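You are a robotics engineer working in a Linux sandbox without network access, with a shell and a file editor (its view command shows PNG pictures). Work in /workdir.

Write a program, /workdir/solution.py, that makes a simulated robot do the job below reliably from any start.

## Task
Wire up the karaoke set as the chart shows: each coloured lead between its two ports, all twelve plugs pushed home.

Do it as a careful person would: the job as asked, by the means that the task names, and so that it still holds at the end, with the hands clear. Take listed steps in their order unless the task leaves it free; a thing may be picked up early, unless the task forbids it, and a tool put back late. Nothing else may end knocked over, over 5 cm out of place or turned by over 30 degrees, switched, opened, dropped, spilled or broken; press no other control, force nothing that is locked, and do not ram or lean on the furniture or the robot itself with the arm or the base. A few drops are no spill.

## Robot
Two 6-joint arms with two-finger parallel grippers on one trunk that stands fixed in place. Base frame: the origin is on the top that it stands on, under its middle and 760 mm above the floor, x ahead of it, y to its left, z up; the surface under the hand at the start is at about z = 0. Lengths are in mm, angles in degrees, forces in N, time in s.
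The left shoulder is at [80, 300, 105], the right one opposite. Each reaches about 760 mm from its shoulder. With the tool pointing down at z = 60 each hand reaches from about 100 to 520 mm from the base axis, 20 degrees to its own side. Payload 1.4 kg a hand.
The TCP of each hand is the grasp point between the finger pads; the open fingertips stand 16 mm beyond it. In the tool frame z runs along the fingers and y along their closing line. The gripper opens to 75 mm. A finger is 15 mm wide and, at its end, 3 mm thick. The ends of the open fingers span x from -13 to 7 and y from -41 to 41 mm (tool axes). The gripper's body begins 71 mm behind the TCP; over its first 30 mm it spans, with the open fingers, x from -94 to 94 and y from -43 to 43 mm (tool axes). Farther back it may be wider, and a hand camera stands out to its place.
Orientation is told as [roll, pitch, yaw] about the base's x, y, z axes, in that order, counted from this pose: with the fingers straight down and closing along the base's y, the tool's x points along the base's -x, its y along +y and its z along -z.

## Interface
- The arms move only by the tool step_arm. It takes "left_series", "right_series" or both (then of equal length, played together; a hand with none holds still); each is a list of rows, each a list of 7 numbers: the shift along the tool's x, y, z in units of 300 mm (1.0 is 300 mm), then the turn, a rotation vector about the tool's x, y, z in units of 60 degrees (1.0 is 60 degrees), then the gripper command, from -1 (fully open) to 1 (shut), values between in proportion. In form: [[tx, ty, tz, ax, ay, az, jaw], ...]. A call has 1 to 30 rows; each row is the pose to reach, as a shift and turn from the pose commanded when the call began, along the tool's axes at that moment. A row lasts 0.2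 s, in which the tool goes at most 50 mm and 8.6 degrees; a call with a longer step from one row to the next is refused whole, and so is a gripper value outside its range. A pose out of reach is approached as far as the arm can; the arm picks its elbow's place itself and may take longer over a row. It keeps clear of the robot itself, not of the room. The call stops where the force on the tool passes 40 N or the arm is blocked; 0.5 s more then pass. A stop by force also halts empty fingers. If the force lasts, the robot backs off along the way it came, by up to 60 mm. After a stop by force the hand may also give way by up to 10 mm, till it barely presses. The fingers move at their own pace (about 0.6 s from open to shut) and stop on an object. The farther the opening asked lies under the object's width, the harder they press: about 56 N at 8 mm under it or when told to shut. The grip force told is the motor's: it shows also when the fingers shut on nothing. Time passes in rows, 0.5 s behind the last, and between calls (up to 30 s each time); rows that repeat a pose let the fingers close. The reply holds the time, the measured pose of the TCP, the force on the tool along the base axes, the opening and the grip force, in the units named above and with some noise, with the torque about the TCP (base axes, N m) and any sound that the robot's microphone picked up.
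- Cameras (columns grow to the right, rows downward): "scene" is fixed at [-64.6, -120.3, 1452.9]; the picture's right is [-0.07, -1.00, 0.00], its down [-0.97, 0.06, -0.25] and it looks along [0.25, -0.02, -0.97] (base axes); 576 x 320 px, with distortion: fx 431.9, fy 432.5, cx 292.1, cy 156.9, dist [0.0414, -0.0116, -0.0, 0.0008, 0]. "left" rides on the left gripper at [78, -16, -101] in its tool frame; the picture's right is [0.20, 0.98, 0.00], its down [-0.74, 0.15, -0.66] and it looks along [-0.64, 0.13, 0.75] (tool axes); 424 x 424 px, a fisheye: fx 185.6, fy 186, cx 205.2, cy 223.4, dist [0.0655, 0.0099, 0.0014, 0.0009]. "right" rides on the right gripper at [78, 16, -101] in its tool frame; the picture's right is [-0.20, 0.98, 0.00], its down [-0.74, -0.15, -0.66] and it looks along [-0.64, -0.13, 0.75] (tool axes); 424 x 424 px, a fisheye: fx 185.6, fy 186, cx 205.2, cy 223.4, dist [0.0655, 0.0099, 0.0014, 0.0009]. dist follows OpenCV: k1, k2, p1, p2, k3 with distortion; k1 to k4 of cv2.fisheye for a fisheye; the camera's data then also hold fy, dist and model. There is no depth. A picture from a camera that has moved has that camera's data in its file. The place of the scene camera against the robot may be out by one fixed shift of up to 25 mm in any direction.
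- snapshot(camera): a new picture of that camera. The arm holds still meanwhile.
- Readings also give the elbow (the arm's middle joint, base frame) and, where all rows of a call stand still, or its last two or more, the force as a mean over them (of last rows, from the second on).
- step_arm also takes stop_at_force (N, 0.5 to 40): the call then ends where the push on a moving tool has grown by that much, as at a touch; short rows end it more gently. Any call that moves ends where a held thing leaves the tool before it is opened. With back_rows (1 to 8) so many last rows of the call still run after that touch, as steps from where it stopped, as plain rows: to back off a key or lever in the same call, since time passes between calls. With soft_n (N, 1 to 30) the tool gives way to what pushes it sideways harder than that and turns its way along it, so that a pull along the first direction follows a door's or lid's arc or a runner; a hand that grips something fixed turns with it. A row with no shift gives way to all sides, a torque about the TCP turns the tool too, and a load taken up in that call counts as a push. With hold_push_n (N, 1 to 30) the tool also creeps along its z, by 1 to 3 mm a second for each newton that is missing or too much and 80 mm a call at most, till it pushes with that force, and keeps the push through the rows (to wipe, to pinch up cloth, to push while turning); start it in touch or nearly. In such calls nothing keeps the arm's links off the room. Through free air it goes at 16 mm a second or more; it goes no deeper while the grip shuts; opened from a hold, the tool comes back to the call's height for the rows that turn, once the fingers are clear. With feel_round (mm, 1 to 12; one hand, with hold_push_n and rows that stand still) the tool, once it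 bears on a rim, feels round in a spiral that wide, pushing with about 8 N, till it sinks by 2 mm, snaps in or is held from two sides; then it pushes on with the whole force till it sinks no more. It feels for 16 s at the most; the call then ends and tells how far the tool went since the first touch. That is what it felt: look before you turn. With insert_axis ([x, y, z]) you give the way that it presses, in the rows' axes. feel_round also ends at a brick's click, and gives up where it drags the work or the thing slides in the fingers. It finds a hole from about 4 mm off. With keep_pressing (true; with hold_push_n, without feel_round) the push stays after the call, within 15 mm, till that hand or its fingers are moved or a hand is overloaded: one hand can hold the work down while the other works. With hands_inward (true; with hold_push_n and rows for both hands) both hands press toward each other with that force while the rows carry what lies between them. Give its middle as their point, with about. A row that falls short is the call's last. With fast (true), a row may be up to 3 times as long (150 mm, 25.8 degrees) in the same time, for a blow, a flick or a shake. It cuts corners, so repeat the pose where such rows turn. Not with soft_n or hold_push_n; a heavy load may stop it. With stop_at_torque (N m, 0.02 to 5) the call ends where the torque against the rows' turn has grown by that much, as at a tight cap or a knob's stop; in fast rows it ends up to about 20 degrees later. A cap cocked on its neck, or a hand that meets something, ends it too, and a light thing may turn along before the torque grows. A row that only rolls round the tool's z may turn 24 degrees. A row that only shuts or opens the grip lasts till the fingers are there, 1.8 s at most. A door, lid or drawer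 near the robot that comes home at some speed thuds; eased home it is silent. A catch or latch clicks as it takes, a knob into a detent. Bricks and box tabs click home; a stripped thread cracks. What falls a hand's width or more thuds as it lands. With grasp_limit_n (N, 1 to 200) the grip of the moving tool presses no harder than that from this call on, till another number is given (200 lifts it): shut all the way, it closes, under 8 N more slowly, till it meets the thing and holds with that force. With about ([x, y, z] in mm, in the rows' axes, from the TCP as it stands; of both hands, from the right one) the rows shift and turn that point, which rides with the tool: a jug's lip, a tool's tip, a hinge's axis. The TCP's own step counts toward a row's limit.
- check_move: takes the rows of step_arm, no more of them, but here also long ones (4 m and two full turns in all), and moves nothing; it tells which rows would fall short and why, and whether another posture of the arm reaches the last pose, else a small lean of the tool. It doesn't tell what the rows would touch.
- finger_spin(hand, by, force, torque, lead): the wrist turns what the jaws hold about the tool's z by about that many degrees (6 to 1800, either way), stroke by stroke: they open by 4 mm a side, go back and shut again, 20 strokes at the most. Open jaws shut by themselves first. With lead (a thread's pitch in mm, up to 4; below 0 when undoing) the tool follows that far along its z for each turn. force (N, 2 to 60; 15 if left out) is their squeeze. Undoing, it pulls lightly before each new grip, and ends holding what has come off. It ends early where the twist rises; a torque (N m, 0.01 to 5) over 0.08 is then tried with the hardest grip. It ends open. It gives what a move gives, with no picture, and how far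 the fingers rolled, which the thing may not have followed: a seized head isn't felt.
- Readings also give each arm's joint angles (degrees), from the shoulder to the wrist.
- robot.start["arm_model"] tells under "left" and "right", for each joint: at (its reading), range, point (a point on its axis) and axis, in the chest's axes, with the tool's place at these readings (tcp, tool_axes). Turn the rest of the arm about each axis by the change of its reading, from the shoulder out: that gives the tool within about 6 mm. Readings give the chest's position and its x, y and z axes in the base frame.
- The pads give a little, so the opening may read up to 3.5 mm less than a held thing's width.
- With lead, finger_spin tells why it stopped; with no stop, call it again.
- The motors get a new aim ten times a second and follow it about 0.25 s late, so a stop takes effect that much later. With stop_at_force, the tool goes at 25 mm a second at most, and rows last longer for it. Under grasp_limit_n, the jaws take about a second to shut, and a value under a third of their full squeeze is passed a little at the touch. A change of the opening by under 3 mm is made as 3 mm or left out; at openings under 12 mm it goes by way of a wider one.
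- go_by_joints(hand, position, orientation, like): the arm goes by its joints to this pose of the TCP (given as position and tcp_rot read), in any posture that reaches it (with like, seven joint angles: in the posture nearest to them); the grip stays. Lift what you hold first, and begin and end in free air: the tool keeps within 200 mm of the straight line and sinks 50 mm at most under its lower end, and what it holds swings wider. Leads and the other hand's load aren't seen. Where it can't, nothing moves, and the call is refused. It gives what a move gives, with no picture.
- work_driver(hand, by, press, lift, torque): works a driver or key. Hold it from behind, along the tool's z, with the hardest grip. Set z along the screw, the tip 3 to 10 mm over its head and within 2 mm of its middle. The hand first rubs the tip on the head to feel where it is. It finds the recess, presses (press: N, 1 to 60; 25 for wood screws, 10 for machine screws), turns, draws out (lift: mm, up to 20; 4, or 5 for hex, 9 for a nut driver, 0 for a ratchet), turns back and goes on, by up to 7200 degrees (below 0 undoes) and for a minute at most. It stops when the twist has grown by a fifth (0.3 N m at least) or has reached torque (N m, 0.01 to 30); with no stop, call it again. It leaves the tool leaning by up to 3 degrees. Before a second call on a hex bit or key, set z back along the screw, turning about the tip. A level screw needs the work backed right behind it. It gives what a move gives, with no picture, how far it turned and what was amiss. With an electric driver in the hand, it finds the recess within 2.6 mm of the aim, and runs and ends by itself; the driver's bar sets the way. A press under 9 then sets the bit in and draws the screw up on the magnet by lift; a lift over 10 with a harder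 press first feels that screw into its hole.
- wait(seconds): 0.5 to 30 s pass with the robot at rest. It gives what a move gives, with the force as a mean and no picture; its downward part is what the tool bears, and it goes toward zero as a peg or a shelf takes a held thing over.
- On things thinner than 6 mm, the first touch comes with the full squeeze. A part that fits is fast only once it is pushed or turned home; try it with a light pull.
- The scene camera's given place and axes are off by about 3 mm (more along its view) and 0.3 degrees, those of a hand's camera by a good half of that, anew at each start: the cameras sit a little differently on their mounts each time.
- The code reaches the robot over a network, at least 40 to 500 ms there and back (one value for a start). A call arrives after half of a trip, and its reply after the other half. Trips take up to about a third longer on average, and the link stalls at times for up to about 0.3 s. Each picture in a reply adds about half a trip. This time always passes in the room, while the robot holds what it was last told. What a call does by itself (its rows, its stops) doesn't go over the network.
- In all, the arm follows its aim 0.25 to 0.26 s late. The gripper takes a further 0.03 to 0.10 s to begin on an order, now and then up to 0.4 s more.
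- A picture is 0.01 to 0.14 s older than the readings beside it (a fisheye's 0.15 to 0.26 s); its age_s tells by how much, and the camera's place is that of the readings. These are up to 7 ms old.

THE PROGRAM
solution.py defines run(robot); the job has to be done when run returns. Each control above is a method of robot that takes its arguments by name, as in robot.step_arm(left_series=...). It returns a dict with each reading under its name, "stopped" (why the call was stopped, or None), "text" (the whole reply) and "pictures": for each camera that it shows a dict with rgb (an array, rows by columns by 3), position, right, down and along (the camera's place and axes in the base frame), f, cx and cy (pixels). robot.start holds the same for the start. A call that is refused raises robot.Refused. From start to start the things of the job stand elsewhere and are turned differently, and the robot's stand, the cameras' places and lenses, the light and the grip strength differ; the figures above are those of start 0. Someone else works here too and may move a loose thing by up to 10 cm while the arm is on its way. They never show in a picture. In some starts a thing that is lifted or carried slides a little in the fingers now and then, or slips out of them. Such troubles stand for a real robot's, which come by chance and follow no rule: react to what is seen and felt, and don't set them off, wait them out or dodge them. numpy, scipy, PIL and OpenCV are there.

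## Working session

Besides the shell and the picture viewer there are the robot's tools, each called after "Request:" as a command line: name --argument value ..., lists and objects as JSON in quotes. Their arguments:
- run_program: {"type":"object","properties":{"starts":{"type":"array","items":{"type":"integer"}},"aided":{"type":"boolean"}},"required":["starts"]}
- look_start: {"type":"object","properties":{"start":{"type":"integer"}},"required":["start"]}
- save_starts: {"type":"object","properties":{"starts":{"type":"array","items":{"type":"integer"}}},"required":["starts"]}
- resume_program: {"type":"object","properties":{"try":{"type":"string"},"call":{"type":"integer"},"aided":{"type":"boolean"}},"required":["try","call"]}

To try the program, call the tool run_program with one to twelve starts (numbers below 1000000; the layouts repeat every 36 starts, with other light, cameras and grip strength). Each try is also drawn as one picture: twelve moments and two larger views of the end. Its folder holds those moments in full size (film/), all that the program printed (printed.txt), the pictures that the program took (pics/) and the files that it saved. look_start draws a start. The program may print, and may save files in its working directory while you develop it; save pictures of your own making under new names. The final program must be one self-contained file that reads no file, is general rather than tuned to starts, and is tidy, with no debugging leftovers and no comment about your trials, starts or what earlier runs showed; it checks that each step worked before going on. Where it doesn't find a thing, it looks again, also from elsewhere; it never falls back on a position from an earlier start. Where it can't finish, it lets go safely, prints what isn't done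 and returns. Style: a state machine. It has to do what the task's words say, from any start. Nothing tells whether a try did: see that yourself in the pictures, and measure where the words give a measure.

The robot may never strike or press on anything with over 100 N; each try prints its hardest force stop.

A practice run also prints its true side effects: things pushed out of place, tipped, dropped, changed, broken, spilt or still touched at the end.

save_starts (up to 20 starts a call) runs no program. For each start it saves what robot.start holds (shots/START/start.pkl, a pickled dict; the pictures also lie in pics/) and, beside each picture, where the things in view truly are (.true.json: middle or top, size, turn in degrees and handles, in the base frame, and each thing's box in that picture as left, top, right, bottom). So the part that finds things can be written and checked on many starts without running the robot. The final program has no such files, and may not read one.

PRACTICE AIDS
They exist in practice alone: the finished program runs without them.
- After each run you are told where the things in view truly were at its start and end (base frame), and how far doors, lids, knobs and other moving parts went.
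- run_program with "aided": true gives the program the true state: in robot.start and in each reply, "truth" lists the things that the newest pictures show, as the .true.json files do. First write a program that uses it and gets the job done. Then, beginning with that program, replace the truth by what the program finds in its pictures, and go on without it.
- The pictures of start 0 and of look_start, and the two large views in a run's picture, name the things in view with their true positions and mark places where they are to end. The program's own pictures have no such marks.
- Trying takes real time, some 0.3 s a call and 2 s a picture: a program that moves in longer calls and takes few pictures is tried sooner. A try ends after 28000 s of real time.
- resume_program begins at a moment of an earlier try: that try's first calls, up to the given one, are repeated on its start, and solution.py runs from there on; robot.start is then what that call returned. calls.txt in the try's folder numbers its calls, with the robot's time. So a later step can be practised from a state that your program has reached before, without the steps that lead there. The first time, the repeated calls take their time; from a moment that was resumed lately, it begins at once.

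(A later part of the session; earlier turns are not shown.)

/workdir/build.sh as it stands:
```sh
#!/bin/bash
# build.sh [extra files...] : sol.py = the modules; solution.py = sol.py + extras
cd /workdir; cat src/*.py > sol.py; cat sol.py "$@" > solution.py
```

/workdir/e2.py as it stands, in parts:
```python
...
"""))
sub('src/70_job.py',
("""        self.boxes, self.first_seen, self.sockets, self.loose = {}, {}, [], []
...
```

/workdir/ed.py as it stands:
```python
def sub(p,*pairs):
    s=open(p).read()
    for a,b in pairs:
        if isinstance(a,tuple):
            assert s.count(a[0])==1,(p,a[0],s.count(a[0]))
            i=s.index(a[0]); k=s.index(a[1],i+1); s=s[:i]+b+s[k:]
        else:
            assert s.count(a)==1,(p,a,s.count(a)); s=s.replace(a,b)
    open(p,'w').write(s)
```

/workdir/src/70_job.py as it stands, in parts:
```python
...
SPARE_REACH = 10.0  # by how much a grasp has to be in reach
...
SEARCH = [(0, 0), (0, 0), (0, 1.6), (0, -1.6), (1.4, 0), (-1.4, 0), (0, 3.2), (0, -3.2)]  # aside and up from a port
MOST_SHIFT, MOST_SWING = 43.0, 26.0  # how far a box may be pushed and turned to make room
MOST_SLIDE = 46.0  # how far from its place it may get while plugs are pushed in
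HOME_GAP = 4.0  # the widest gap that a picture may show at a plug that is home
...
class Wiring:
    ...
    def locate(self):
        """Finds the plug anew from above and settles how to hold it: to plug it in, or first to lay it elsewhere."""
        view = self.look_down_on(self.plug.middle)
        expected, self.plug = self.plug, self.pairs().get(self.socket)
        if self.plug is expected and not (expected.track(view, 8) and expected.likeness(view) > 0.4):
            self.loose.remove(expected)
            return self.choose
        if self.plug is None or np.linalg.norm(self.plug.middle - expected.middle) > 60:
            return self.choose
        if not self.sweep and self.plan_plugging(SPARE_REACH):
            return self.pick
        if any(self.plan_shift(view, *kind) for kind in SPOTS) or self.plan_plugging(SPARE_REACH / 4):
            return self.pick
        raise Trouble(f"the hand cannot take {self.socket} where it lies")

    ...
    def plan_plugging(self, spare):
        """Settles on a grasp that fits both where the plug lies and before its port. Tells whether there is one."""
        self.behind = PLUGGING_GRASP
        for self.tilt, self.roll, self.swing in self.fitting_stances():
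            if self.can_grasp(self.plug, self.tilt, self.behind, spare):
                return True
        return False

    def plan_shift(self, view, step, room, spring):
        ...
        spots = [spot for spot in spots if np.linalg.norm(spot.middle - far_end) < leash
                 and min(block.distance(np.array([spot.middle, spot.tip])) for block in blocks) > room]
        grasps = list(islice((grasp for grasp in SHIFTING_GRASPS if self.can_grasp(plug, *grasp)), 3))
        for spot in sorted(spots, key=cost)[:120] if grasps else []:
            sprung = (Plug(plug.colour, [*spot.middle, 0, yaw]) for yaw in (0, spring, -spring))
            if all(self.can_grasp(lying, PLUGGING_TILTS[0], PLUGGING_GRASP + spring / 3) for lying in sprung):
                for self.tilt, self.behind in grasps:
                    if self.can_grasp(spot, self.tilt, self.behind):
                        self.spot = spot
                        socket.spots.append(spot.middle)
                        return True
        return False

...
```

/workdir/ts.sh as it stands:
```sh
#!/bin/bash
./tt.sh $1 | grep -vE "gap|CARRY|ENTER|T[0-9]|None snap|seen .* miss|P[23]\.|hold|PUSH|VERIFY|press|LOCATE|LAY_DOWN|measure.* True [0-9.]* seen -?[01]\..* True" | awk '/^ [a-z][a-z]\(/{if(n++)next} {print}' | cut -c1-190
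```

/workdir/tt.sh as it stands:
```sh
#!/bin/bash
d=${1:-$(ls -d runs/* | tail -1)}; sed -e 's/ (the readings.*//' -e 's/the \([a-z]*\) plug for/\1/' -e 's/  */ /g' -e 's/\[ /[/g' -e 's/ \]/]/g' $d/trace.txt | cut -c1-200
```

```bash
cd /workdir; ./ts.sh runs/052_start127 | grep -E "MUSIC\(|note MUSIC" | sed 's/.*\(MUSIC([^)]*)\).*/\1/' ; ./tt.sh runs/052_start127 | awk '/ENTER purple MUSIC L/{f=1} f{print; if(++n>8) exit}' | cut -c1-150;  ./tt.sh runs/052_start127 | awk '/PUSH red MUSIC R/{f=1} f{print; if(++n>10) exit}' | cut -c1-150; ls runs/053_start80/pics | tail -5; ls runs/053_start80/film; cat mont.py
```

```text
MUSIC(536,45,-12.0)
 43 note MUSIC True [536.3 45. 30. -12.] [539.3 42.8 26.7 -0.8 -1. -12.7]
MUSIC(545,24,-5.5)
 63 note MUSIC True [545.3 24.3 28. -5.5] [550. 29.4 28.8 -0.9 -0.5 -4.9]
MUSIC(564,15,5.4)
 83 note MUSIC True [563.6 15.2 28.1 5.4] [568.6 14.4 28.4 -0.1 -0.2 6.1]
MUSIC(569,14,6.1)
MUSIC(575,3,10.8)
 107 note MUSIC True [574.9 2.7 28.2 10.8] [576.5 6.9 26.2 0.6 0.2 13.]
MUSIC(577,7,13.0)
 471 note MUSIC True [576.5 6.9 26.2 13.] [575.2 4.9 30.9 0.6 0.3 12.8]
MUSIC(576,10,13.3)
MUSIC(576,10,13.3)
 608 note MUSIC True [576.2 9.9 32.6 13.3] [581.9 8.1 29.8 -0. -0.2 10.6]
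 684 note MUSIC True [582.7 7.5 31.2 12.1] [561.2 15. 38. -0.2 -0.7 11.6]
MUSIC(561,15,11.6)
MUSIC(561,15,11.6)
MUSIC(561,15,11.6)
1234 note MUSIC True [561.2 15. 38. 11.6] [575.2 11.1 33.9 -0.4 -0.1 11.]
MUSIC(575,11,11.0)
 474 ENTER purple MUSIC L right
 476 gap 9.7 side 0.8 up 3.0 box [576.4 4.7 30.8 12.6] held [1.4 -9.2 4.5 -0.] f [-1. -0. -0.]
 478 gap 4.0 side 0.3 up -0.4 box [575.6 5.7 30.4 12.6] held [1.3 -9.6 4.4 -0.] f [-0. -0. -0.]
 480 gap -1.9 side -0.8 up -0.8 box [575.4 4.7 30.8 12.8] held [1.6 -9.2 4.2 -0.] f [4. 2. 0.]
 481 P2.0 > -3.4 side 0.1 up -0.7 f [-1. -0. -0.]
 482 gap -3.4 side -0.7 up -0.5 box [575.7 4. 31. 12.9] held [1.6 -9.2 4.2 -0.] f [-1. -0. -0.]
 483 P3.5 > -4.9 side -0.3 up -0.8 f [-4. -0. -0.]
 483 PUSH purple MUSIC L right
 485 T6.0 > -10.1 side 0.1 up -1.7 f [-3. 0. 1.]
 671 PUSH red MUSIC R right
 672 T6.0 > -8.2 side 0.5 up -1.1 f [-2. 2. -0.]
 673 seen 7.3 miss 0.7 [582.2 7.8 12.] True
 674 T6.0 > -9.3 side 0.5 up -0.5 f [-3. 2. 1.]
 675 seen 8.9 miss 0.3 [582.7 7.5 12.1] True
 676 ! None snap []
 676 T6.0 > -11.6 side 0.4 up 0.0 f [-6. -0. 0.]
 677 T6.0 > -12.1 side 0.7 up -0.0 f [-5. 1. 2.]
 680 VERIFY red MUSIC R right
 684 note MUSIC True [582.7 7.5 31.2 12.1] [561.2 15. 38. -0.2 -0.7 11.6]
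 684 measure R True 0.0 seen -0.3 sharp 0.14 True [561.2 15. 11.6]
819_right.png
823_right.json
823_right.png
827_right.json
827_right.png
00_0s.png
01_50s.png
02_92s.png
03_159s.png
04_230s.png
05_364s.png
06_503s.png
07_731s.png
08_860s.png
09_1058s.png
10_1239s.png
11_1494s.png
import cv2,numpy as np,sys
def mont(ims,cols):
    h=max(i.shape[0] for i in ims);w=max(i.shape[1] for i in ims)
    rows=(len(ims)+cols-1)//cols
    out=np.zeros((h*rows,w*cols,3),np.uint8)
    for k,i in enumerate(ims):
        r,c=divmod(k,cols);out[r*h:r*h+i.shape[0],c*w:c*w+i.shape[1]]=i
    return out
if __name__=='__main__':
    for g in range(3):
        ims=[]
        for s in range(g*12,g*12+12):
            im=cv2.imread(f'shots/{s}/pics/000_scene.png')
            cv2.putText(im,str(s),(5,20),0,0.7,(0,255,255),2)
            ims.append(im)
        cv2.imwrite(f'v/m{g}.png',mont(ims,3))
```

View /workdir/runs/053_start163/film.png

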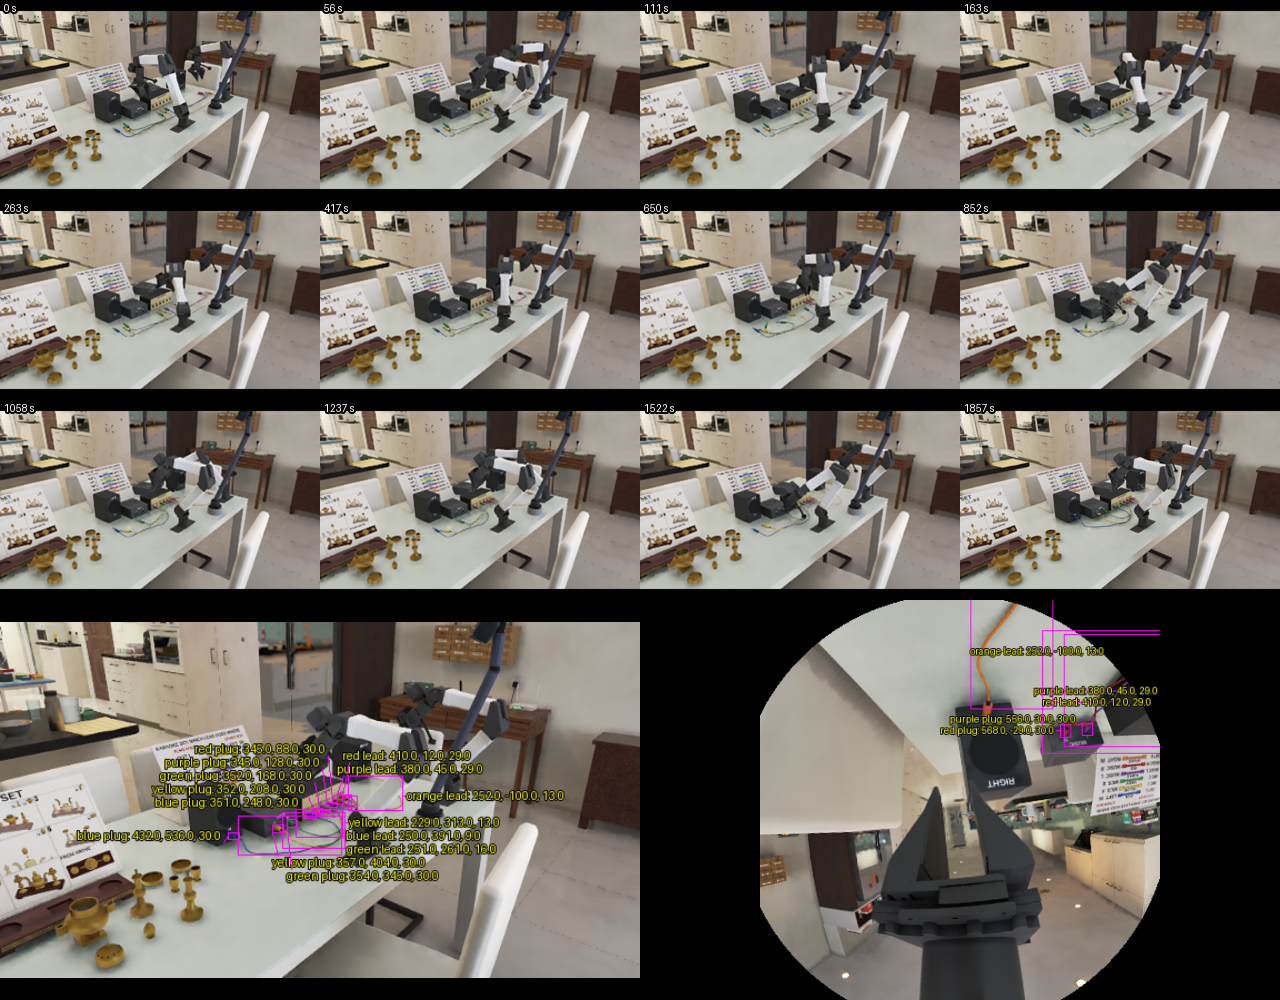

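```bash
cd /workdir && ./tt.sh runs/052_start40 | grep -B6 -A8 "TROUBLE" | cut -c1-170; cat t34.py | head -30
```

```text
 412 VERIFY purple MIXER MUSIC L right
 416 measure MUSIC L True 0.0 seen -2.0 sharp 0.25 True [361.4 -149.9 -0.1]
 416 measure MIC 2 False 0.0 seen 16.8 sharp 0.06 True [361.4 -149.9 -0.1]
 416 measure MUSIC R True 0.0 seen -0.4 sharp 0.14 True [361.4 -149.9 -0.1]
 416 LOCATE purple MUSIC L right
 420 PICK purple MUSIC L right tilt 46 10 15 8.0 [265.7 -444.9 5.3 -1.4 -14.7] spot None
 428 TROUBLE the fingers do not hold purple MUSIC L by its body
 428 RECOVER purple MUSIC L right
 431 SEARCH purple MUSIC L right
 434 LEFT(440,234,-0.5) MICS(440,74,-0.1) MIXER(361,-150,-0.1) MUSIC(512,-356,3.3) RIGHT(452,-539,-5.9) 
 bl(288,320,6) ye(297,284,-6) gr(245,237,-8) pu(265,-452,-22) re(242,-473,22) or(229,-543,28)
 434 LOCATE purple MUSIC L right
 439 PICK purple MUSIC L right tilt 42 10 15 8.0 [264.2 -451.7 5.9 -0.2 -21.7] spot None
 446 hold [12.5 -0.5 -9.3 1.3 0.] 10.9 f [-1. 3. 4.]
 447 CARRY purple MUSIC L right
from rv import *
import sys
R=Run(sys.argv[1]); ims=[]
for c in map(int,sys.argv[2:]):
    j=R.state(c); p=copy.copy(j.plug); S=4
    nxt=[x[0] for x in R.S if x[0]>c][0]
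    for k in [k for k in R.snaps if c<k<=nxt]:
        v=R.view(k,j); im=canvas(v,S); b=p.pose.copy(); ok=p.track(v,8)
        a,o,t=p._outline(v,p.pose); dots(im,v.project(p.middle+a[:,None]*p.axis+o),S)
        ims.append(crop(im,v,p.middle,S,300)); print(k,b,ok,p.pose,'tool',v.tool_position,'lik %.2f'%p.likeness(v))
    for k in range(c,nxt+1):
        n,kw,o=R.L[k]
        if 'left_position' in o: print('  ',k,n,o[j.arm.side+'_position'],o[j.arm.side+'_tcp_rot'],o[j.arm.side+'_wrist_force'],o[j.arm.side+'_width'])
cv2.imwrite('v/a.png',mont(ims,2))
```

```bash
cd /workdir && python t34.py 052_start40 420 439
```

```text
423 [ 265.7 -444.9    5.3   -1.4  -14.7] True [ 265.9 -447.7    9.8   -1.   -13.8] tool [ 249.7 -444.2   61.8] lik 0.70
426 [ 265.9 -447.7    9.8   -1.   -13.8] True [ 265.5 -448.     9.1   -0.4  -13.9] tool [ 251.9 -445.4   37.6] lik 0.58
   422 step_arm [250.7, -442.2, 60.1] [-3.5, -45.8, -9.7] [-0.1, -1.8, 0.6] 25.0
   425 step_arm [252.3, -443.0, 36.3] [-2.2, -39.8, -10.6] [-0.6, 1.7, -0.6] 25.0
   427 step_arm [258.8, -450.2, 26.6] [-4.8, -42.4, -8.8] [0.1, -0.2, 4.5] 25.0
   428 step_arm [261.8, -451.2, 28.8] [-5.0, -43.2, -8.5] [-0.1, -0.2, 4.0] 0.0
442 [ 264.2 -451.7    5.9   -0.2  -21.7] True [ 263.9 -454.2    9.8    0.4  -21.4] tool [ 248.9 -445.4   62.1] lik 0.70
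444 [ 263.9 -454.2    9.8    0.4  -21.4] True [ 264.3 -455.3    8.9    0.3  -21.4] tool [ 249.2 -447.3   36.4] lik 0.54
   441 step_arm [249.5, -443.4, 60.2] [-2.5, -41.7, -17.3] [0.1, -0.4, 0.9] 25.0
   443 step_arm [249.4, -444.8, 34.8] [-2.0, -42.3, -17.3] [0.0, 1.3, 0.4] 25.0
   445 step_arm [252.5, -448.5, 17.5] [-2.1, -42.6, -17.3] [-3.9, 3.1, 8.0] 25.0
   446 step_arm [252.4, -449.5, 17.5] [-2.0, -42.7, -17.5] [-1.4, 2.7, 4.4] 10.9
   447 step_arm [248.7, -445.8, 25.9] [-1.1, -41.2, -18.2] [-0.3, 0.8, -2.4] 10.9
```

View /workdir/v/a.png

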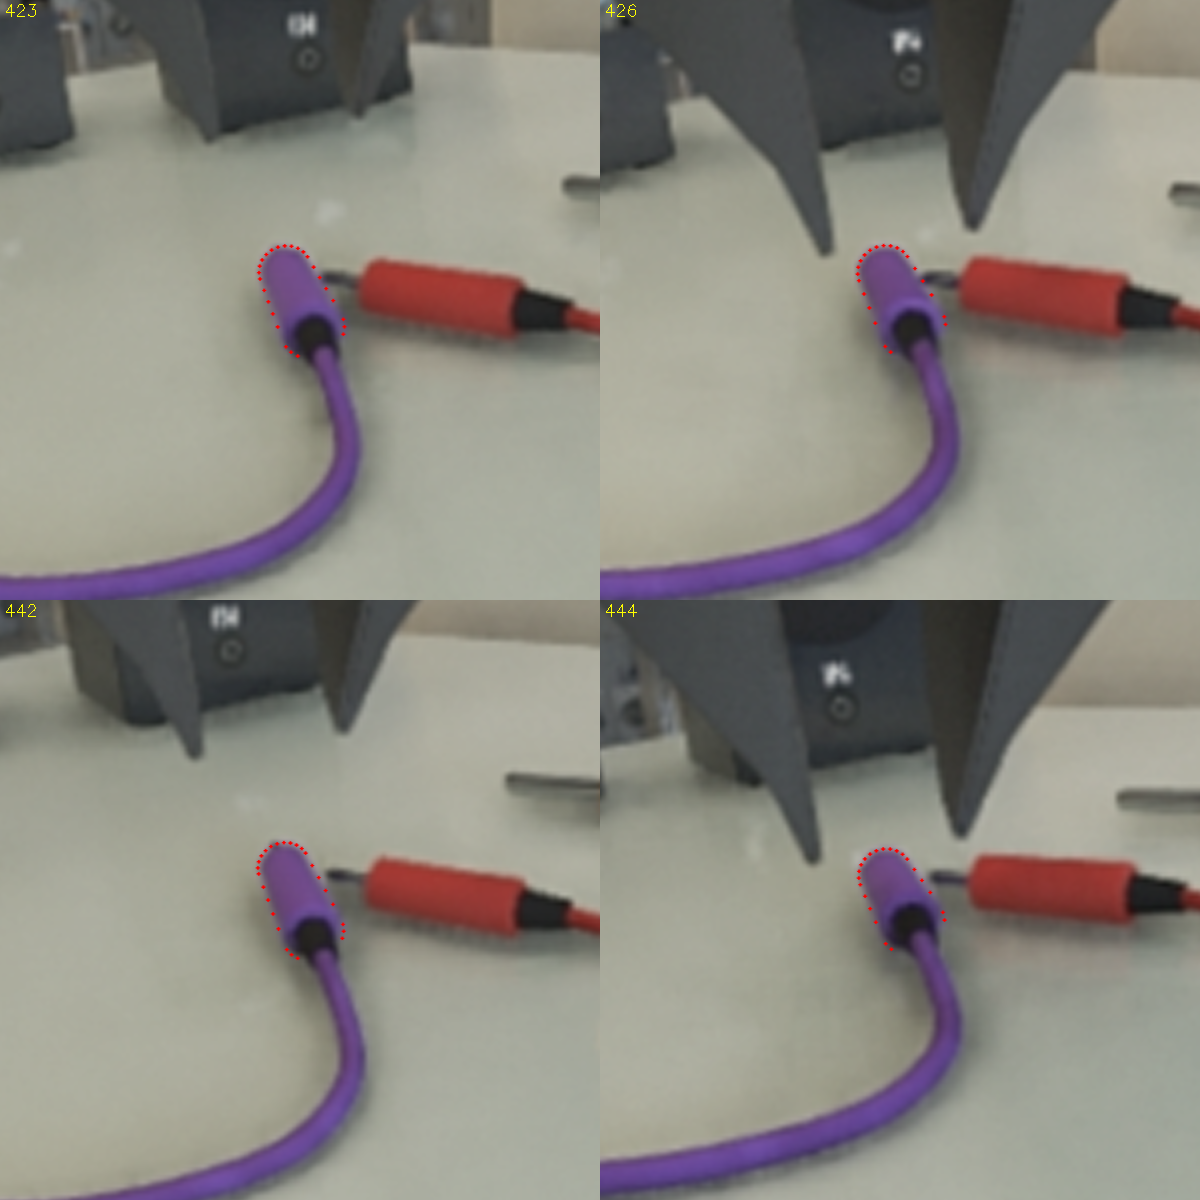

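```bash
cd /workdir && cp -r src old/src_v11 && cat > e9.py <<'E'
from ed import sub
sub('src/70_job.py',
("""        if not self.sweep and self.plan_plugging(SPARE_REACH):
""","""        awkward = self.sweep or self.socket.troubles % 3 == 2
        if not awkward and self.plan_plugging(SPARE_REACH):
"""),
("""                        self.spot = spot
""","""                        self.spot = spot
                        socket.troubles += socket.troubles % 3 == 2
"""),
("MOST_SHIFT, MOST_SWING = 43.0, 26.0","MOST_SHIFT, MOST_SWING = 41.0, 26.0"),
("MOST_SLIDE = 46.0","MOST_SLIDE = 45.0"))
E
python e9.py; grep -n "troubles" src/70_job.py
```

```text
33:        self.turns = self.troubles = self.misses = 0
171:            return socket.troubles // 2, outer, bool(blockers[socket]), off_centre if outer else -off_centre
231:        awkward = self.sweep or self.socket.troubles % 3 == 2
386:        socket.troubles += 1
528:        others = sorted((other for other in pairs if other is not socket and len(other.spots) + other.troubles // 2 < 2),
577:                        socket.troubles += socket.troubles % 3 == 2
695:        if not box_shows or not (self.held.sightings or self.socket.troubles):
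```

```bash
cd /workdir && cat > e9.py <<'E'
from ed import sub
sub('src/70_job.py',
("awkward = self.sweep or self.socket.troubles % 3 == 2","awkward = self.sweep or self.socket.troubles // 2 > len(self.socket.spots)"),
("""                        socket.troubles += socket.troubles % 3 == 2
""",""))
E
python e9.py; ./build.sh dev.py; python chk.py
```

```text
undefined set()
unused set()
attrs set()
unused defs {'__str__'}
```

Request:
run_program --starts '[60,70,64,41,51,63]'

```text
start 60: the program ran to its end; ended at 1308 s after 1033 calls; force stops 0; side effects: none; picture: runs/054_start60/film.png
truly, at the start (base frame, mm): blue lead middle [128.0, 65.0, 3.0]; blue plug middle [218.0, -160.0, 8.0], turned -93.0 degrees; blue plug middle [244.0, 279.0, 8.0], turned -93.0 degrees; yellow lead middle [191.0, 50.0, 3.0]; yellow plug middle [288.0, -123.0, 8.0], turned -87.0 degrees; yellow plug middle [269.0, 232.0, 8.0], turned -87.0 degrees; green lead middle [230.0, 48.0, 3.0]; green plug middle [300.0, -90.0, 8.0], turned -92.0 degrees; green plug middle [308.0, 180.0, 8.0], turned -92.0 degrees; purple lead middle [180.0, -449.0, 2.0]; purple plug middle [237.0, -310.0, 6.0], turned -85.0 degrees; purple plug middle [253.0, -580.0, 6.0], turned -86.0 degrees; red lead middle [160.0, -443.0, 2.0]; red plug middle [263.0, -278.0, 6.0], turned -95.0 degrees; red plug middle [230.0, -630.0, 6.0], turned -101.0 degrees; orange lead middle [122.0, -449.0, 3.0]
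truly, at the end (base frame, mm): blue lead middle [246.0, 37.0, 10.0]; blue plug middle [352.0, -100.0, 30.0], turned -90.0 degrees; blue plug middle [432.0, 185.0, 30.0], turned -91.0 degrees; yellow lead middle [215.0, -32.0, 11.0]; yellow plug middle [352.0, -140.0, 30.0], turned -90.0 degrees; yellow plug middle [334.0, 58.0, 30.0], turned -93.0 degrees; green lead middle [243.0, -79.0, 16.0]; green plug middle [352.0, -180.0, 30.0], turned -90.0 degrees; green plug middle [331.0, -2.0, 30.0], turned -94.0 degrees; purple lead middle [333.0, -313.0, 23.0]; purple plug middle [344.0, -219.0, 30.0], turned -90.0 degrees; purple plug middle [490.0, -365.0, 30.0], turned -84.0 degrees; red lead middle [308.0, -373.0, 13.0]; red plug middle [344.0, -260.0, 30.0], turned -90.0 degrees; red plug middle [496.0, -425.0, 30.0], turned -84.0 degrees; orange lead middle [242.0, -452.0, 9.0]

start 70: the program ran to its end; ended at 1441 s after 893 calls; force stops 0; side effects: none; picture: runs/054_start70/film.png
truly, at the start (base frame, mm): blue lead middle [158.0, 105.0, 3.0]; blue plug middle [256.0, -118.0, 8.0], turned -91.0 degrees; blue plug middle [267.0, 322.0, 8.0], turned -91.0 degrees; yellow lead middle [200.0, 104.0, 3.0]; yellow plug middle [293.0, -71.0, 8.0], turned -88.0 degrees; yellow plug middle [283.0, 284.0, 8.0], turned -88.0 degrees; green lead middle [214.0, 103.0, 3.0]; green plug middle [286.0, -33.0, 8.0], turned -91.0 degrees; green plug middle [289.0, 237.0, 8.0], turned -91.0 degrees; purple lead middle [162.0, -395.0, 7.0]; purple plug middle [235.0, -263.0, 7.0], turned -92.0 degrees; purple plug middle [223.0, -527.0, 8.0], turned -87.0 degrees; red lead middle [169.0, -420.0, 3.0]; red plug middle [224.0, -230.0, 6.0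], turned -78.0 degrees; red plug middle [279.0, -582.0, 6.0], turned -82.0 degrees; orange lead middle [193.0, -405.0, 3.0]
truly, at the end (base frame, mm): blue lead middle [243.0, 106.0, 10.0]; blue plug middle [352.0, -50.0, 30.0], turned -90.0 degrees; blue plug middle [432.0, 235.0, 30.0], turned -90.0 degrees; yellow lead middle [262.0, 33.0, 12.0]; yellow plug middle [352.0, -90.0, 30.0], turned -90.0 degrees; yellow plug middle [422.0, 106.0, 30.0], turned -86.0 degrees; green lead middle [288.0, -34.0, 19.0]; green plug middle [352.0, -130.0, 30.0], turned -90.0 degrees; green plug middle [426.0, 46.0, 30.0], turned -87.0 degrees; purple lead middle [333.0, -262.0, 20.0]; purple plug middle [344.0, -170.0, 30.0], turned -90.0 degrees; purple plug middle [490.0, -305.0, 30.0], turned -76.0 degrees; red lead middle [312.0, -316.0, 13.0]; red plug middle [344.0, -210.0, 30.0], turned -90.0 degrees; red plug middle [503.0, -363.0, 30.0], turned -77.0 degrees; orange lead middle [262.0, -413.0, 10.0]

start 64: the program ran to its end; ended at 1284 s after 734 calls; force stops 0; side effects: none; picture: runs/054_start64/film.png
truly, at the start (base frame, mm): blue lead middle [171.0, 97.0, 3.0]; blue plug middle [275.0, -125.0, 8.0], turned -92.0 degrees; blue plug middle [285.0, 315.0, 8.0], turned -89.0 degrees; yellow lead middle [192.0, 109.0, 3.0]; yellow plug middle [267.0, -74.0, 8.0], turned -93.0 degrees; yellow plug middle [289.0, 281.0, 8.0], turned -93.0 degrees; green lead middle [183.0, 118.0, 4.0]; green plug middle [256.0, -24.0, 7.0], turned -96.0 degrees; green plug middle [258.0, 246.0, 8.0], turned -95.0 degrees; purple lead middle [197.0, -406.0, 2.0]; purple plug middle [253.0, -267.0, 6.0], turned -86.0 degrees; purple plug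 middle [272.0, -536.0, 6.0], turned -86.0 degrees; red lead middle [164.0, -398.0, 4.0]; red plug middle [238.0, -219.0, 6.0], turned -89.0 degrees; red plug middle [251.0, -571.0, 6.0], turned -88.0 degrees; orange lead middle [167.0, -403.0, 3.0]
truly, at the end (base frame, mm): blue lead middle [205.0, 104.0, 10.0]; blue plug middle [352.0, -43.0, 30.0], turned -90.0 degrees; blue plug middle [366.0, 228.0, 30.0], turned -89.0 degrees; yellow lead middle [265.0, 36.0, 12.0]; yellow plug middle [351.0, -83.0, 30.0], turned -90.0 degrees; yellow plug middle [432.0, 104.0, 30.0], turned -90.0 degrees; green lead middle [291.0, -29.0, 18.0]; green plug middle [351.0, -123.0, 30.0], turned -90.0 degrees; green plug middle [432.0, 44.0, 30.0], turned -90.0 degrees; purple lead middle [297.0, -263.0, 15.0]; purple plug middle [343.0, -162.0, 30.0], turned -91.0 degrees; purple plug middle [429.0, -344.0, 30.0], turned -91.0 degrees; red lead middle [266.0, -319.0, 13.0]; red plug middle [342.0, -202.0, 30.0], turned -91.0 degrees; red plug middle [428.0, -404.0, 30.0], turned -91.0 degrees; orange lead middle [251.0, -394.0, 9.0]

start 41: the program ran to its end; ended at 2009 s after 1115 calls; force stops 0; side effects: none; picture: runs/054_start41/film.png
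truly, at the start (base frame, mm): blue lead middle [144.0, 101.0, 3.0]; blue plug middle [238.0, -123.0, 8.0], turned -92.0 degrees; blue plug middle [257.0, 316.0, 8.0], turned -93.0 degrees; yellow lead middle [203.0, 110.0, 3.0]; yellow plug middle [275.0, -75.0, 8.0], turned -95.0 degrees; yellow plug middle [308.0, 279.0, 8.0], turned -95.0 degrees; green lead middle [216.0, 105.0, 3.0]; green plug middle [290.0, -30.0, 8.0], turned -90.0 degrees; green plug middle [290.0, 240.0, 8.0], turned -90.0 degrees; purple lead middle [175.0, -415.0, 2.0]; purple plug middle [225.0, -274.0, 6.0], turned -84.0 degrees; purple plug middle [255.0, -542.0, 6.0], turned -84.0 degrees; red lead middle [151.0, -401.0, 2.0]; red plug middle [247.0, -232.0, 6.0], turned -95.0 degrees; red plug middle [216.0, -585.0, 6.0], turned -95.0 degrees; orange lead middle [177.0, -422.0, 4.0]
truly, at the end (base frame, mm): blue lead middle [241.0, 112.0, 10.0]; blue plug middle [347.0, -45.0, 30.0], turned -88.0 degrees; blue plug middle [432.0, 236.0, 30.0], turned -91.0 degrees; yellow lead middle [255.0, 28.0, 12.0]; yellow plug middle [348.0, -85.0, 30.0], turned -88.0 degrees; yellow plug middle [417.0, 104.0, 30.0], turned -87.0 degrees; green lead middle [283.0, -32.0, 19.0]; green plug middle [350.0, -125.0, 30.0], turned -88.0 degrees; green plug middle [419.0, 44.0, 30.0], turned -88.0 degrees; purple lead middle [302.0, -273.0, 14.0]; purple plug middle [343.0, -165.0, 30.0], turned -88.0 degrees; purple plug middle [431.0, -332.0, 30.0], turned -90.0 degrees; red lead middle [307.0, -284.0, 21.0]; red plug middle [344.0, -205.0, 30.0], turned -94.0 degrees; red plug middle [429.0, -392.0, 30.0], turned -91.0 degrees; orange lead middle [363.0, -345.0, 15.0]
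While at 'pick': the fingers do not hold the green plug for MIXER MIC 2 by its body
While at 'carry': the purple plug for MUSIC L and its port are not both in sight
Not done: the red plug for MIXER MUSIC R is not pushed home.

start 51: the program ran to its end; ended at 1380 s after 808 calls; force stops 0; side effects: none; picture: runs/054_start51/film.png
truly, at the start (base frame, mm): blue lead middle [157.0, 116.0, 3.0]; blue plug middle [232.0, -114.0, 8.0], turned -97.0 degrees; blue plug middle [286.0, 323.0, 8.0], turned -97.0 degrees; yellow lead middle [141.0, 99.0, 4.0]; yellow plug middle [243.0, -75.0, 8.0], turned -88.0 degrees; yellow plug middle [216.0, 279.0, 8.0], turned -88.0 degrees; green lead middle [238.0, 146.0, 3.0]; green plug middle [301.0, 5.0, 8.0], turned -95.0 degrees; green plug middle [323.0, 274.0, 8.0], turned -95.0 degrees; purple lead middle [200.0, -419.0, 2.0]; purple plug middle [259.0, -280.0, 6.0], turned -87.0 degrees; purple plug middle [273.0, -550.0, 6.0], turned -87.0 degrees; red lead middle [170.0, -414.0, 3.0]; red plug middle [225.0, -240.0, 6.0], turned -92.0 degrees; red plug middle [271.0, -585.0, 6.0], turned -86.0 degrees; orange lead middle [135.0, -391.0, 3.0]
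truly, at the end (base frame, mm): blue lead middle [244.0, 107.0, 10.0]; blue plug middle [352.0, -50.0, 30.0], turned -90.0 degrees; blue plug middle [432.0, 235.0, 30.0], turned -90.0 degrees; yellow lead middle [265.0, 28.0, 11.0]; yellow plug middle [352.0, -90.0, 30.0], turned -90.0 degrees; yellow plug middle [432.0, 105.0, 30.0], turned -90.0 degrees; green lead middle [293.0, -31.0, 17.0]; green plug middle [352.0, -130.0, 30.0], turned -90.0 degrees; green plug middle [432.0, 45.0, 30.0], turned -90.0 degrees; purple lead middle [299.0, -270.0, 18.0]; purple plug middle [344.0, -170.0, 30.0], turned -91.0 degrees; purple plug middle [434.0, -344.0, 30.0], turned -89.0 degrees; red lead middle [270.0, -326.0, 11.0]; red plug middle [344.0, -210.0, 30.0], turned -90.0 degrees; red plug middle [434.0, -403.0, 30.0], turned -90.0 degrees; orange lead middle [243.0, -404.0, 10.0]

start 63: the program ran to its end; ended at 1358 s after 637 calls; force stops 0; side effects: none; picture: runs/054_start63/film.png
truly, at the start (base frame, mm): blue lead middle [191.0, 100.0, 3.0]; blue plug middle [281.0, -124.0, 8.0], turned -93.0 degrees; blue plug middle [302.0, 315.0, 8.0], turned -92.0 degrees; yellow lead middle [225.0, 109.0, 3.0]; yellow plug middle [296.0, -76.0, 8.0], turned -95.0 degrees; yellow plug middle [329.0, 278.0, 8.0], turned -95.0 degrees; green lead middle [196.0, 101.0, 4.0]; green plug middle [272.0, -31.0, 8.0], turned -89.0 degrees; green plug middle [272.0, 228.0, 8.0], turned -95.0 degrees; purple lead middle [210.0, -407.0, 4.0]; purple plug middle [285.0, -280.0, 6.0], turned -95.0 degrees; purple plug middle [277.0, -533.0, 6.0], turned -85.0 degrees; red lead middle [203.0, -402.0, 3.0]; red plug middle [282.0, -225.0, 6.0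], turned -89.0 degrees; red plug middle [280.0, -580.0, 6.0], turned -91.0 degrees; orange lead middle [148.0, -384.0, 3.0]
truly, at the end (base frame, mm): blue lead middle [291.0, 69.0, 14.0]; blue plug middle [352.0, -50.0, 30.0], turned -90.0 degrees; blue plug middle [432.0, 235.0, 30.0], turned -90.0 degrees; yellow lead middle [265.0, 43.0, 10.0]; yellow plug middle [352.0, -89.0, 30.0], turned -90.0 degrees; yellow plug middle [420.0, 119.0, 30.0], turned -97.0 degrees; green lead middle [288.0, -18.0, 16.0]; green plug middle [352.0, -129.0, 30.0], turned -90.0 degrees; green plug middle [413.0, 60.0, 30.0], turned -97.0 degrees; purple lead middle [327.0, -265.0, 21.0]; purple plug middle [343.0, -169.0, 30.0], turned -90.0 degrees; purple plug middle [481.0, -312.0, 30.0], turned -78.0 degrees; red lead middle [344.0, -334.0, 15.0]; red plug middle [343.0, -209.0, 30.0], turned -91.0 degrees; red plug middle [492.0, -371.0, 30.0], turned -79.0 degrees; orange lead middle [247.0, -392.0, 10.0]
```

```bash
cd /workdir; ./tt.sh runs/054_start41 | grep -n "red MIXER" | head -60; ./tt.sh runs/054_start41 | awk '/PICK red MIXER/{f=1} f{print; if(++n>75) exit}' | cut -c1-160
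```

```text
58: 142 LOCATE red MIXER MUSIC R right
59: 155 PICK red MIXER MUSIC R right tilt 20 0 15 0 [244.7 -229.9 5.4 -0.7 -5.1] spot [295. -217.9]
61: 163 LAY_DOWN red MIXER MUSIC R right
62: 169 LOCATE red MIXER MUSIC R right
63: 173 PICK red MIXER MUSIC R right tilt 46 0 15 8.0 [292. -219.1 5. -1.6 -1.3] spot None
65: 181 CARRY red MIXER MUSIC R right
67: 187 ENTER red MIXER MUSIC R right
74: 196 PUSH red MIXER MUSIC R right
81: 202 BACK_OFF red MIXER MUSIC R right
86: 205 ENTER red MIXER MUSIC R right
94: 216 PUSH red MIXER MUSIC R right
102: 225 VERIFY red MIXER MUSIC R right
398: 898 VERIFY red MIXER MUSIC R right
401: 902 REGRIP red MIXER MUSIC R right
404: 911 PUSH red MIXER MUSIC R right
415: 924 VERIFY red MIXER MUSIC R right
420: 928 REGRIP red MIXER MUSIC R right
423: 937 PUSH red MIXER MUSIC R right
434: 950 VERIFY red MIXER MUSIC R right
439: 954 REGRIP red MIXER MUSIC R right
442: 962 PUSH red MIXER MUSIC R right
453: 975 VERIFY red MIXER MUSIC R right
458: 979 REGRIP red MIXER MUSIC R right
461: 988 PUSH red MIXER MUSIC R right
472:1001 VERIFY red MIXER MUSIC R right
478:1009 REGRIP red MIXER MUSIC R right
481:1017 PUSH red MIXER MUSIC R right
492:1030 VERIFY red MIXER MUSIC R right
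496:1034 REGRIP red MIXER MUSIC R right
499:1042 PUSH red MIXER MUSIC R right
510:1055 VERIFY red MIXER MUSIC R right
515:1059 REGRIP red MIXER MUSIC R right
518:1067 PUSH red MIXER MUSIC R right
529:1080 VERIFY red MIXER MUSIC R right
 155 PICK red MIXER MUSIC R right tilt 20 0 15 0 [244.7 -229.9 5.4 -0.7 -5.1] spot [295. -217.9]
 162 hold [9.7 -0. -9.2 24. 0.] 10.9 f [-2. 0. 5.]
 163 LAY_DOWN red MIXER MUSIC R right
 169 LOCATE red MIXER MUSIC R right
 173 PICK red MIXER MUSIC R right tilt 46 0 15 8.0 [292. -219.1 5. -1.6 -1.3] spot None
 180 hold [14.5 -0. -10.7 -2.5 0.] 10.9 f [-3. 1. 5.]
 181 CARRY red MIXER MUSIC R right
 187 gap 16.3 side -0.1 up -19.8 box [356.8 -141.4 30.7 1.7] held [0.4 -10.7 -2.6 0.] f [-1. 0. 0.]
 187 ENTER red MIXER MUSIC R right
 189 gap 9.5 side 0.2 up 0.5 box [357.4 -141. 30.2 1.6] held [0.8 -10.6 -2.6 0.] f [1. 0. 0.]
 191 gap 5.7 side 0.7 up 0.9 box [357.5 -140.4 30.3 1.7] held [1. -10.4 -2.8 -0.] f [1. 0. -1.]
 193 gap 2.1 side 1.7 up 4.9 box [357.7 -141. 30.3 1.6] held [0.4 -11.1 -2.6 0.] f [-2. 0. -2.]
 194 P2.0 > 1.7 side 1.2 up 3.4 f [-2. -0. 0.]
 195 gap 2.1 side 1.1 up 3.3 box [358.1 -140.5 30.7 1.6] held [1. -10.7 -2.7 0.] f [-2. -0. 0.]
 196 P3.5 > 1.9 side 1.1 up 3.3 f [-6. -0. 1.]
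 196 PUSH red MIXER MUSIC R right
 197 T6.0 > 1.4 side 0.8 up 4.3 f [-4. 1. -0.]
 198 seen -1.8 miss 5.0 [358.6 -140.4 1.4] True
 199 T7.0 > 1.6 side 0.7 up 5.6 f [-7. 2. -1.]
 200 seen -2.0 miss 5.6 [359. -140.2 1.4] True
 201 T8.0 > 1.9 side 0.7 up 5.6 f [-6. 2. -0.]
 202 seen -1.9 miss 5.7 [359. -140.1 1.4] True
 202 BACK_OFF red MIXER MUSIC R right
 203 T0.0 > 10.5 side -0.9 up 2.0 f [1. 2. -0.]
 204 seen -9.6 miss 1.9 [357.8 -140.9 1.7] True
 205 seen -6.2 miss 1.9 [357.8 -140.9 1.7] True
 205 gap 9.6 side -1.6 up 1.6 box [357.8 -140.9 30. 1.7] held [0.9 -11.3 -3.2 0.] f [1. 2. -0.]
 205 ENTER red MIXER MUSIC R right
 207 gap 8.2 side 0.2 up -3.0 box [357.1 -139.8 30.5 1.9] held [0.8 -11.1 -3. 0.] f [-0. -1. 0.]
 209 gap 7.6 side -0.9 up -1.6 box [357.2 -140. 30.3 1.9] held [0.8 -10.5 -3. 0.] f [2. 1. -1.]
 211 gap 9.0 side -0.5 up 1.1 box [357.5 -140.7 30.2 1.7] held [0.7 -10.8 -2.9 0.] f [-1. -1. -1.]
 213 gap 0.9 side 0.1 up -0.5 box [357.7 -140.4 30.3 1.7] held [0.9 -10.4 -3.1 0.] f [1. 0. 0.]
 214 P2.0 > -0.1 side -0.7 up -0.5 f [0. -0. -2.]
 215 gap -0.0 side -0.3 up 0.2 box [357.9 -140.1 30.3 1.7] held [0.9 -11.2 -2.9 0.] f [0. -0. -2.]
 216 P3.5 > -1.5 side -0.9 up -0.1 f [-0. 0. -2.]
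 216 PUSH red MIXER MUSIC R right
 217 T6.0 > -6.4 side -0.3 up -0.1 f [-1. 2. -3.]
 218 seen 9.0 miss 0.6 [358.9 -140.2 1.5] True
 219 T6.0 > -7.8 side -0.5 up 0.1 f [-3. 3. -2.]
 220 seen 11.3 miss 0.8 [358.8 -140.6 1.5] True
 221 ! None snap []
 221 T6.0 > -11.0 side -0.6 up 0.3 f [-2. 3. -3.]
 222 T6.0 > -12.4 side -0.7 up 0.1 f [-4. 3. 1.]
 225 VERIFY red MIXER MUSIC R right
 229 measure MUSIC R True 0.0 seen 0.1 sharp 0.13 True [355.1 -142.7 1.6]
 229 LOCATE orange MIXER OUT R right
 244 PICK orange MIXER OUT R right tilt 20 0 15 0 [213.5 -183.6 7.6 -0.1 7.4] spot [280. -159.6]
 251 hold [9.2 0.9 -6.6 22.9 0.] 14.0 f [-1. -2. 5.]
 252 LAY_DOWN orange MIXER OUT R right
 258 LOCATE orange MIXER OUT R right
 262 PICK orange MIXER OUT R right tilt 46 0 15 8.0 [277.2 -160.7 6.8 -1. 0.9] spot None
 269 hold [15.1 0.9 -8.5 -2.5 0.] 14.0 f [-1. 1. 3.]
 270 CARRY orange MIXER OUT R right
 276 gap 15.2 side -1.1 up -18.9 box [356.3 -142.5 31.1 1.6] held [0.8 -9.1 -2.8 0.] f [-0. 0. 1.]
 276 ENTER orange MIXER OUT R right
 278 gap 10.2 side 1.2 up 1.1 box [356.6 -141.4 30.9 1.9] held [0.6 -9.1 -2.6 0.] f [1. 1. 0.]
 280 gap 4.6 side -0.6 up -0.9 box [356.6 -141.6 31. 1.8] held [1.2 -8.5 -2.8 0.] f [-2. -0. 1.]
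 282 gap 1.9 side 0.0 up 2.6 box [357.4 -142.4 30.8 1.5] held [0.9 -9.3 -2.5 0.] f [-6. 1. 3.]
 283 P2.0 > -4.0 side -0.7 up 0.4 f [-0. 1. -2.]
 284 gap -3.7 side -0.8 up 0.1 box [357.6 -142.3 31. 1.5] held [1.1 -9. -2.3 0.] f [-0. 1. -2.]
 285 P3.5 > -7.0 side -1.6 up -0.2 f [0. 1. -2.]
 285 PUSH orange MIXER OUT R right
 286 T6.0 > -13.3 side -1.4 up -1.0 f [-4. 2. -3.]
 287 seen 12.6 miss 1.2 [358.4 -142. 1.4] True
 288 T6.0 > -16.0 side -1.2 up -0.4 f [-2. 1. -0.]
 289 seen 15.6 miss 1.3 [358.9 -142. 1.4] True
 290 T6.0 > -18.9 side -1.1 up -0.4 f [-4. 2. 0.]
 291 seen 18.9 miss 1.1 [358.8 -141.9 1.5] True
 292 T6.0 > -23.0 side -1.0 up -0.7 f [-4. 1. -1.]
 293 seen 22.8 miss 1.2 [359.1 -141.7 1.4] True
 294 ! None snap []
 294 T6.0 > -26.9 side -0.7 up -0.9 f [-2. 2. -1.]
 295 T6.0 > -27.5 side -0.7 up -0.5 f [-8. 2. 3.]
 298 VERIFY orange MIXER OUT R right
 302 measure OUT R True 0.0 seen 0.1 sharp 0.10 True [355.9 -142.7 1.9]
 302 measure MUSIC R True 0.0 seen 0.0 sharp 0.13 True [355.9 -142.7 1.9]
```

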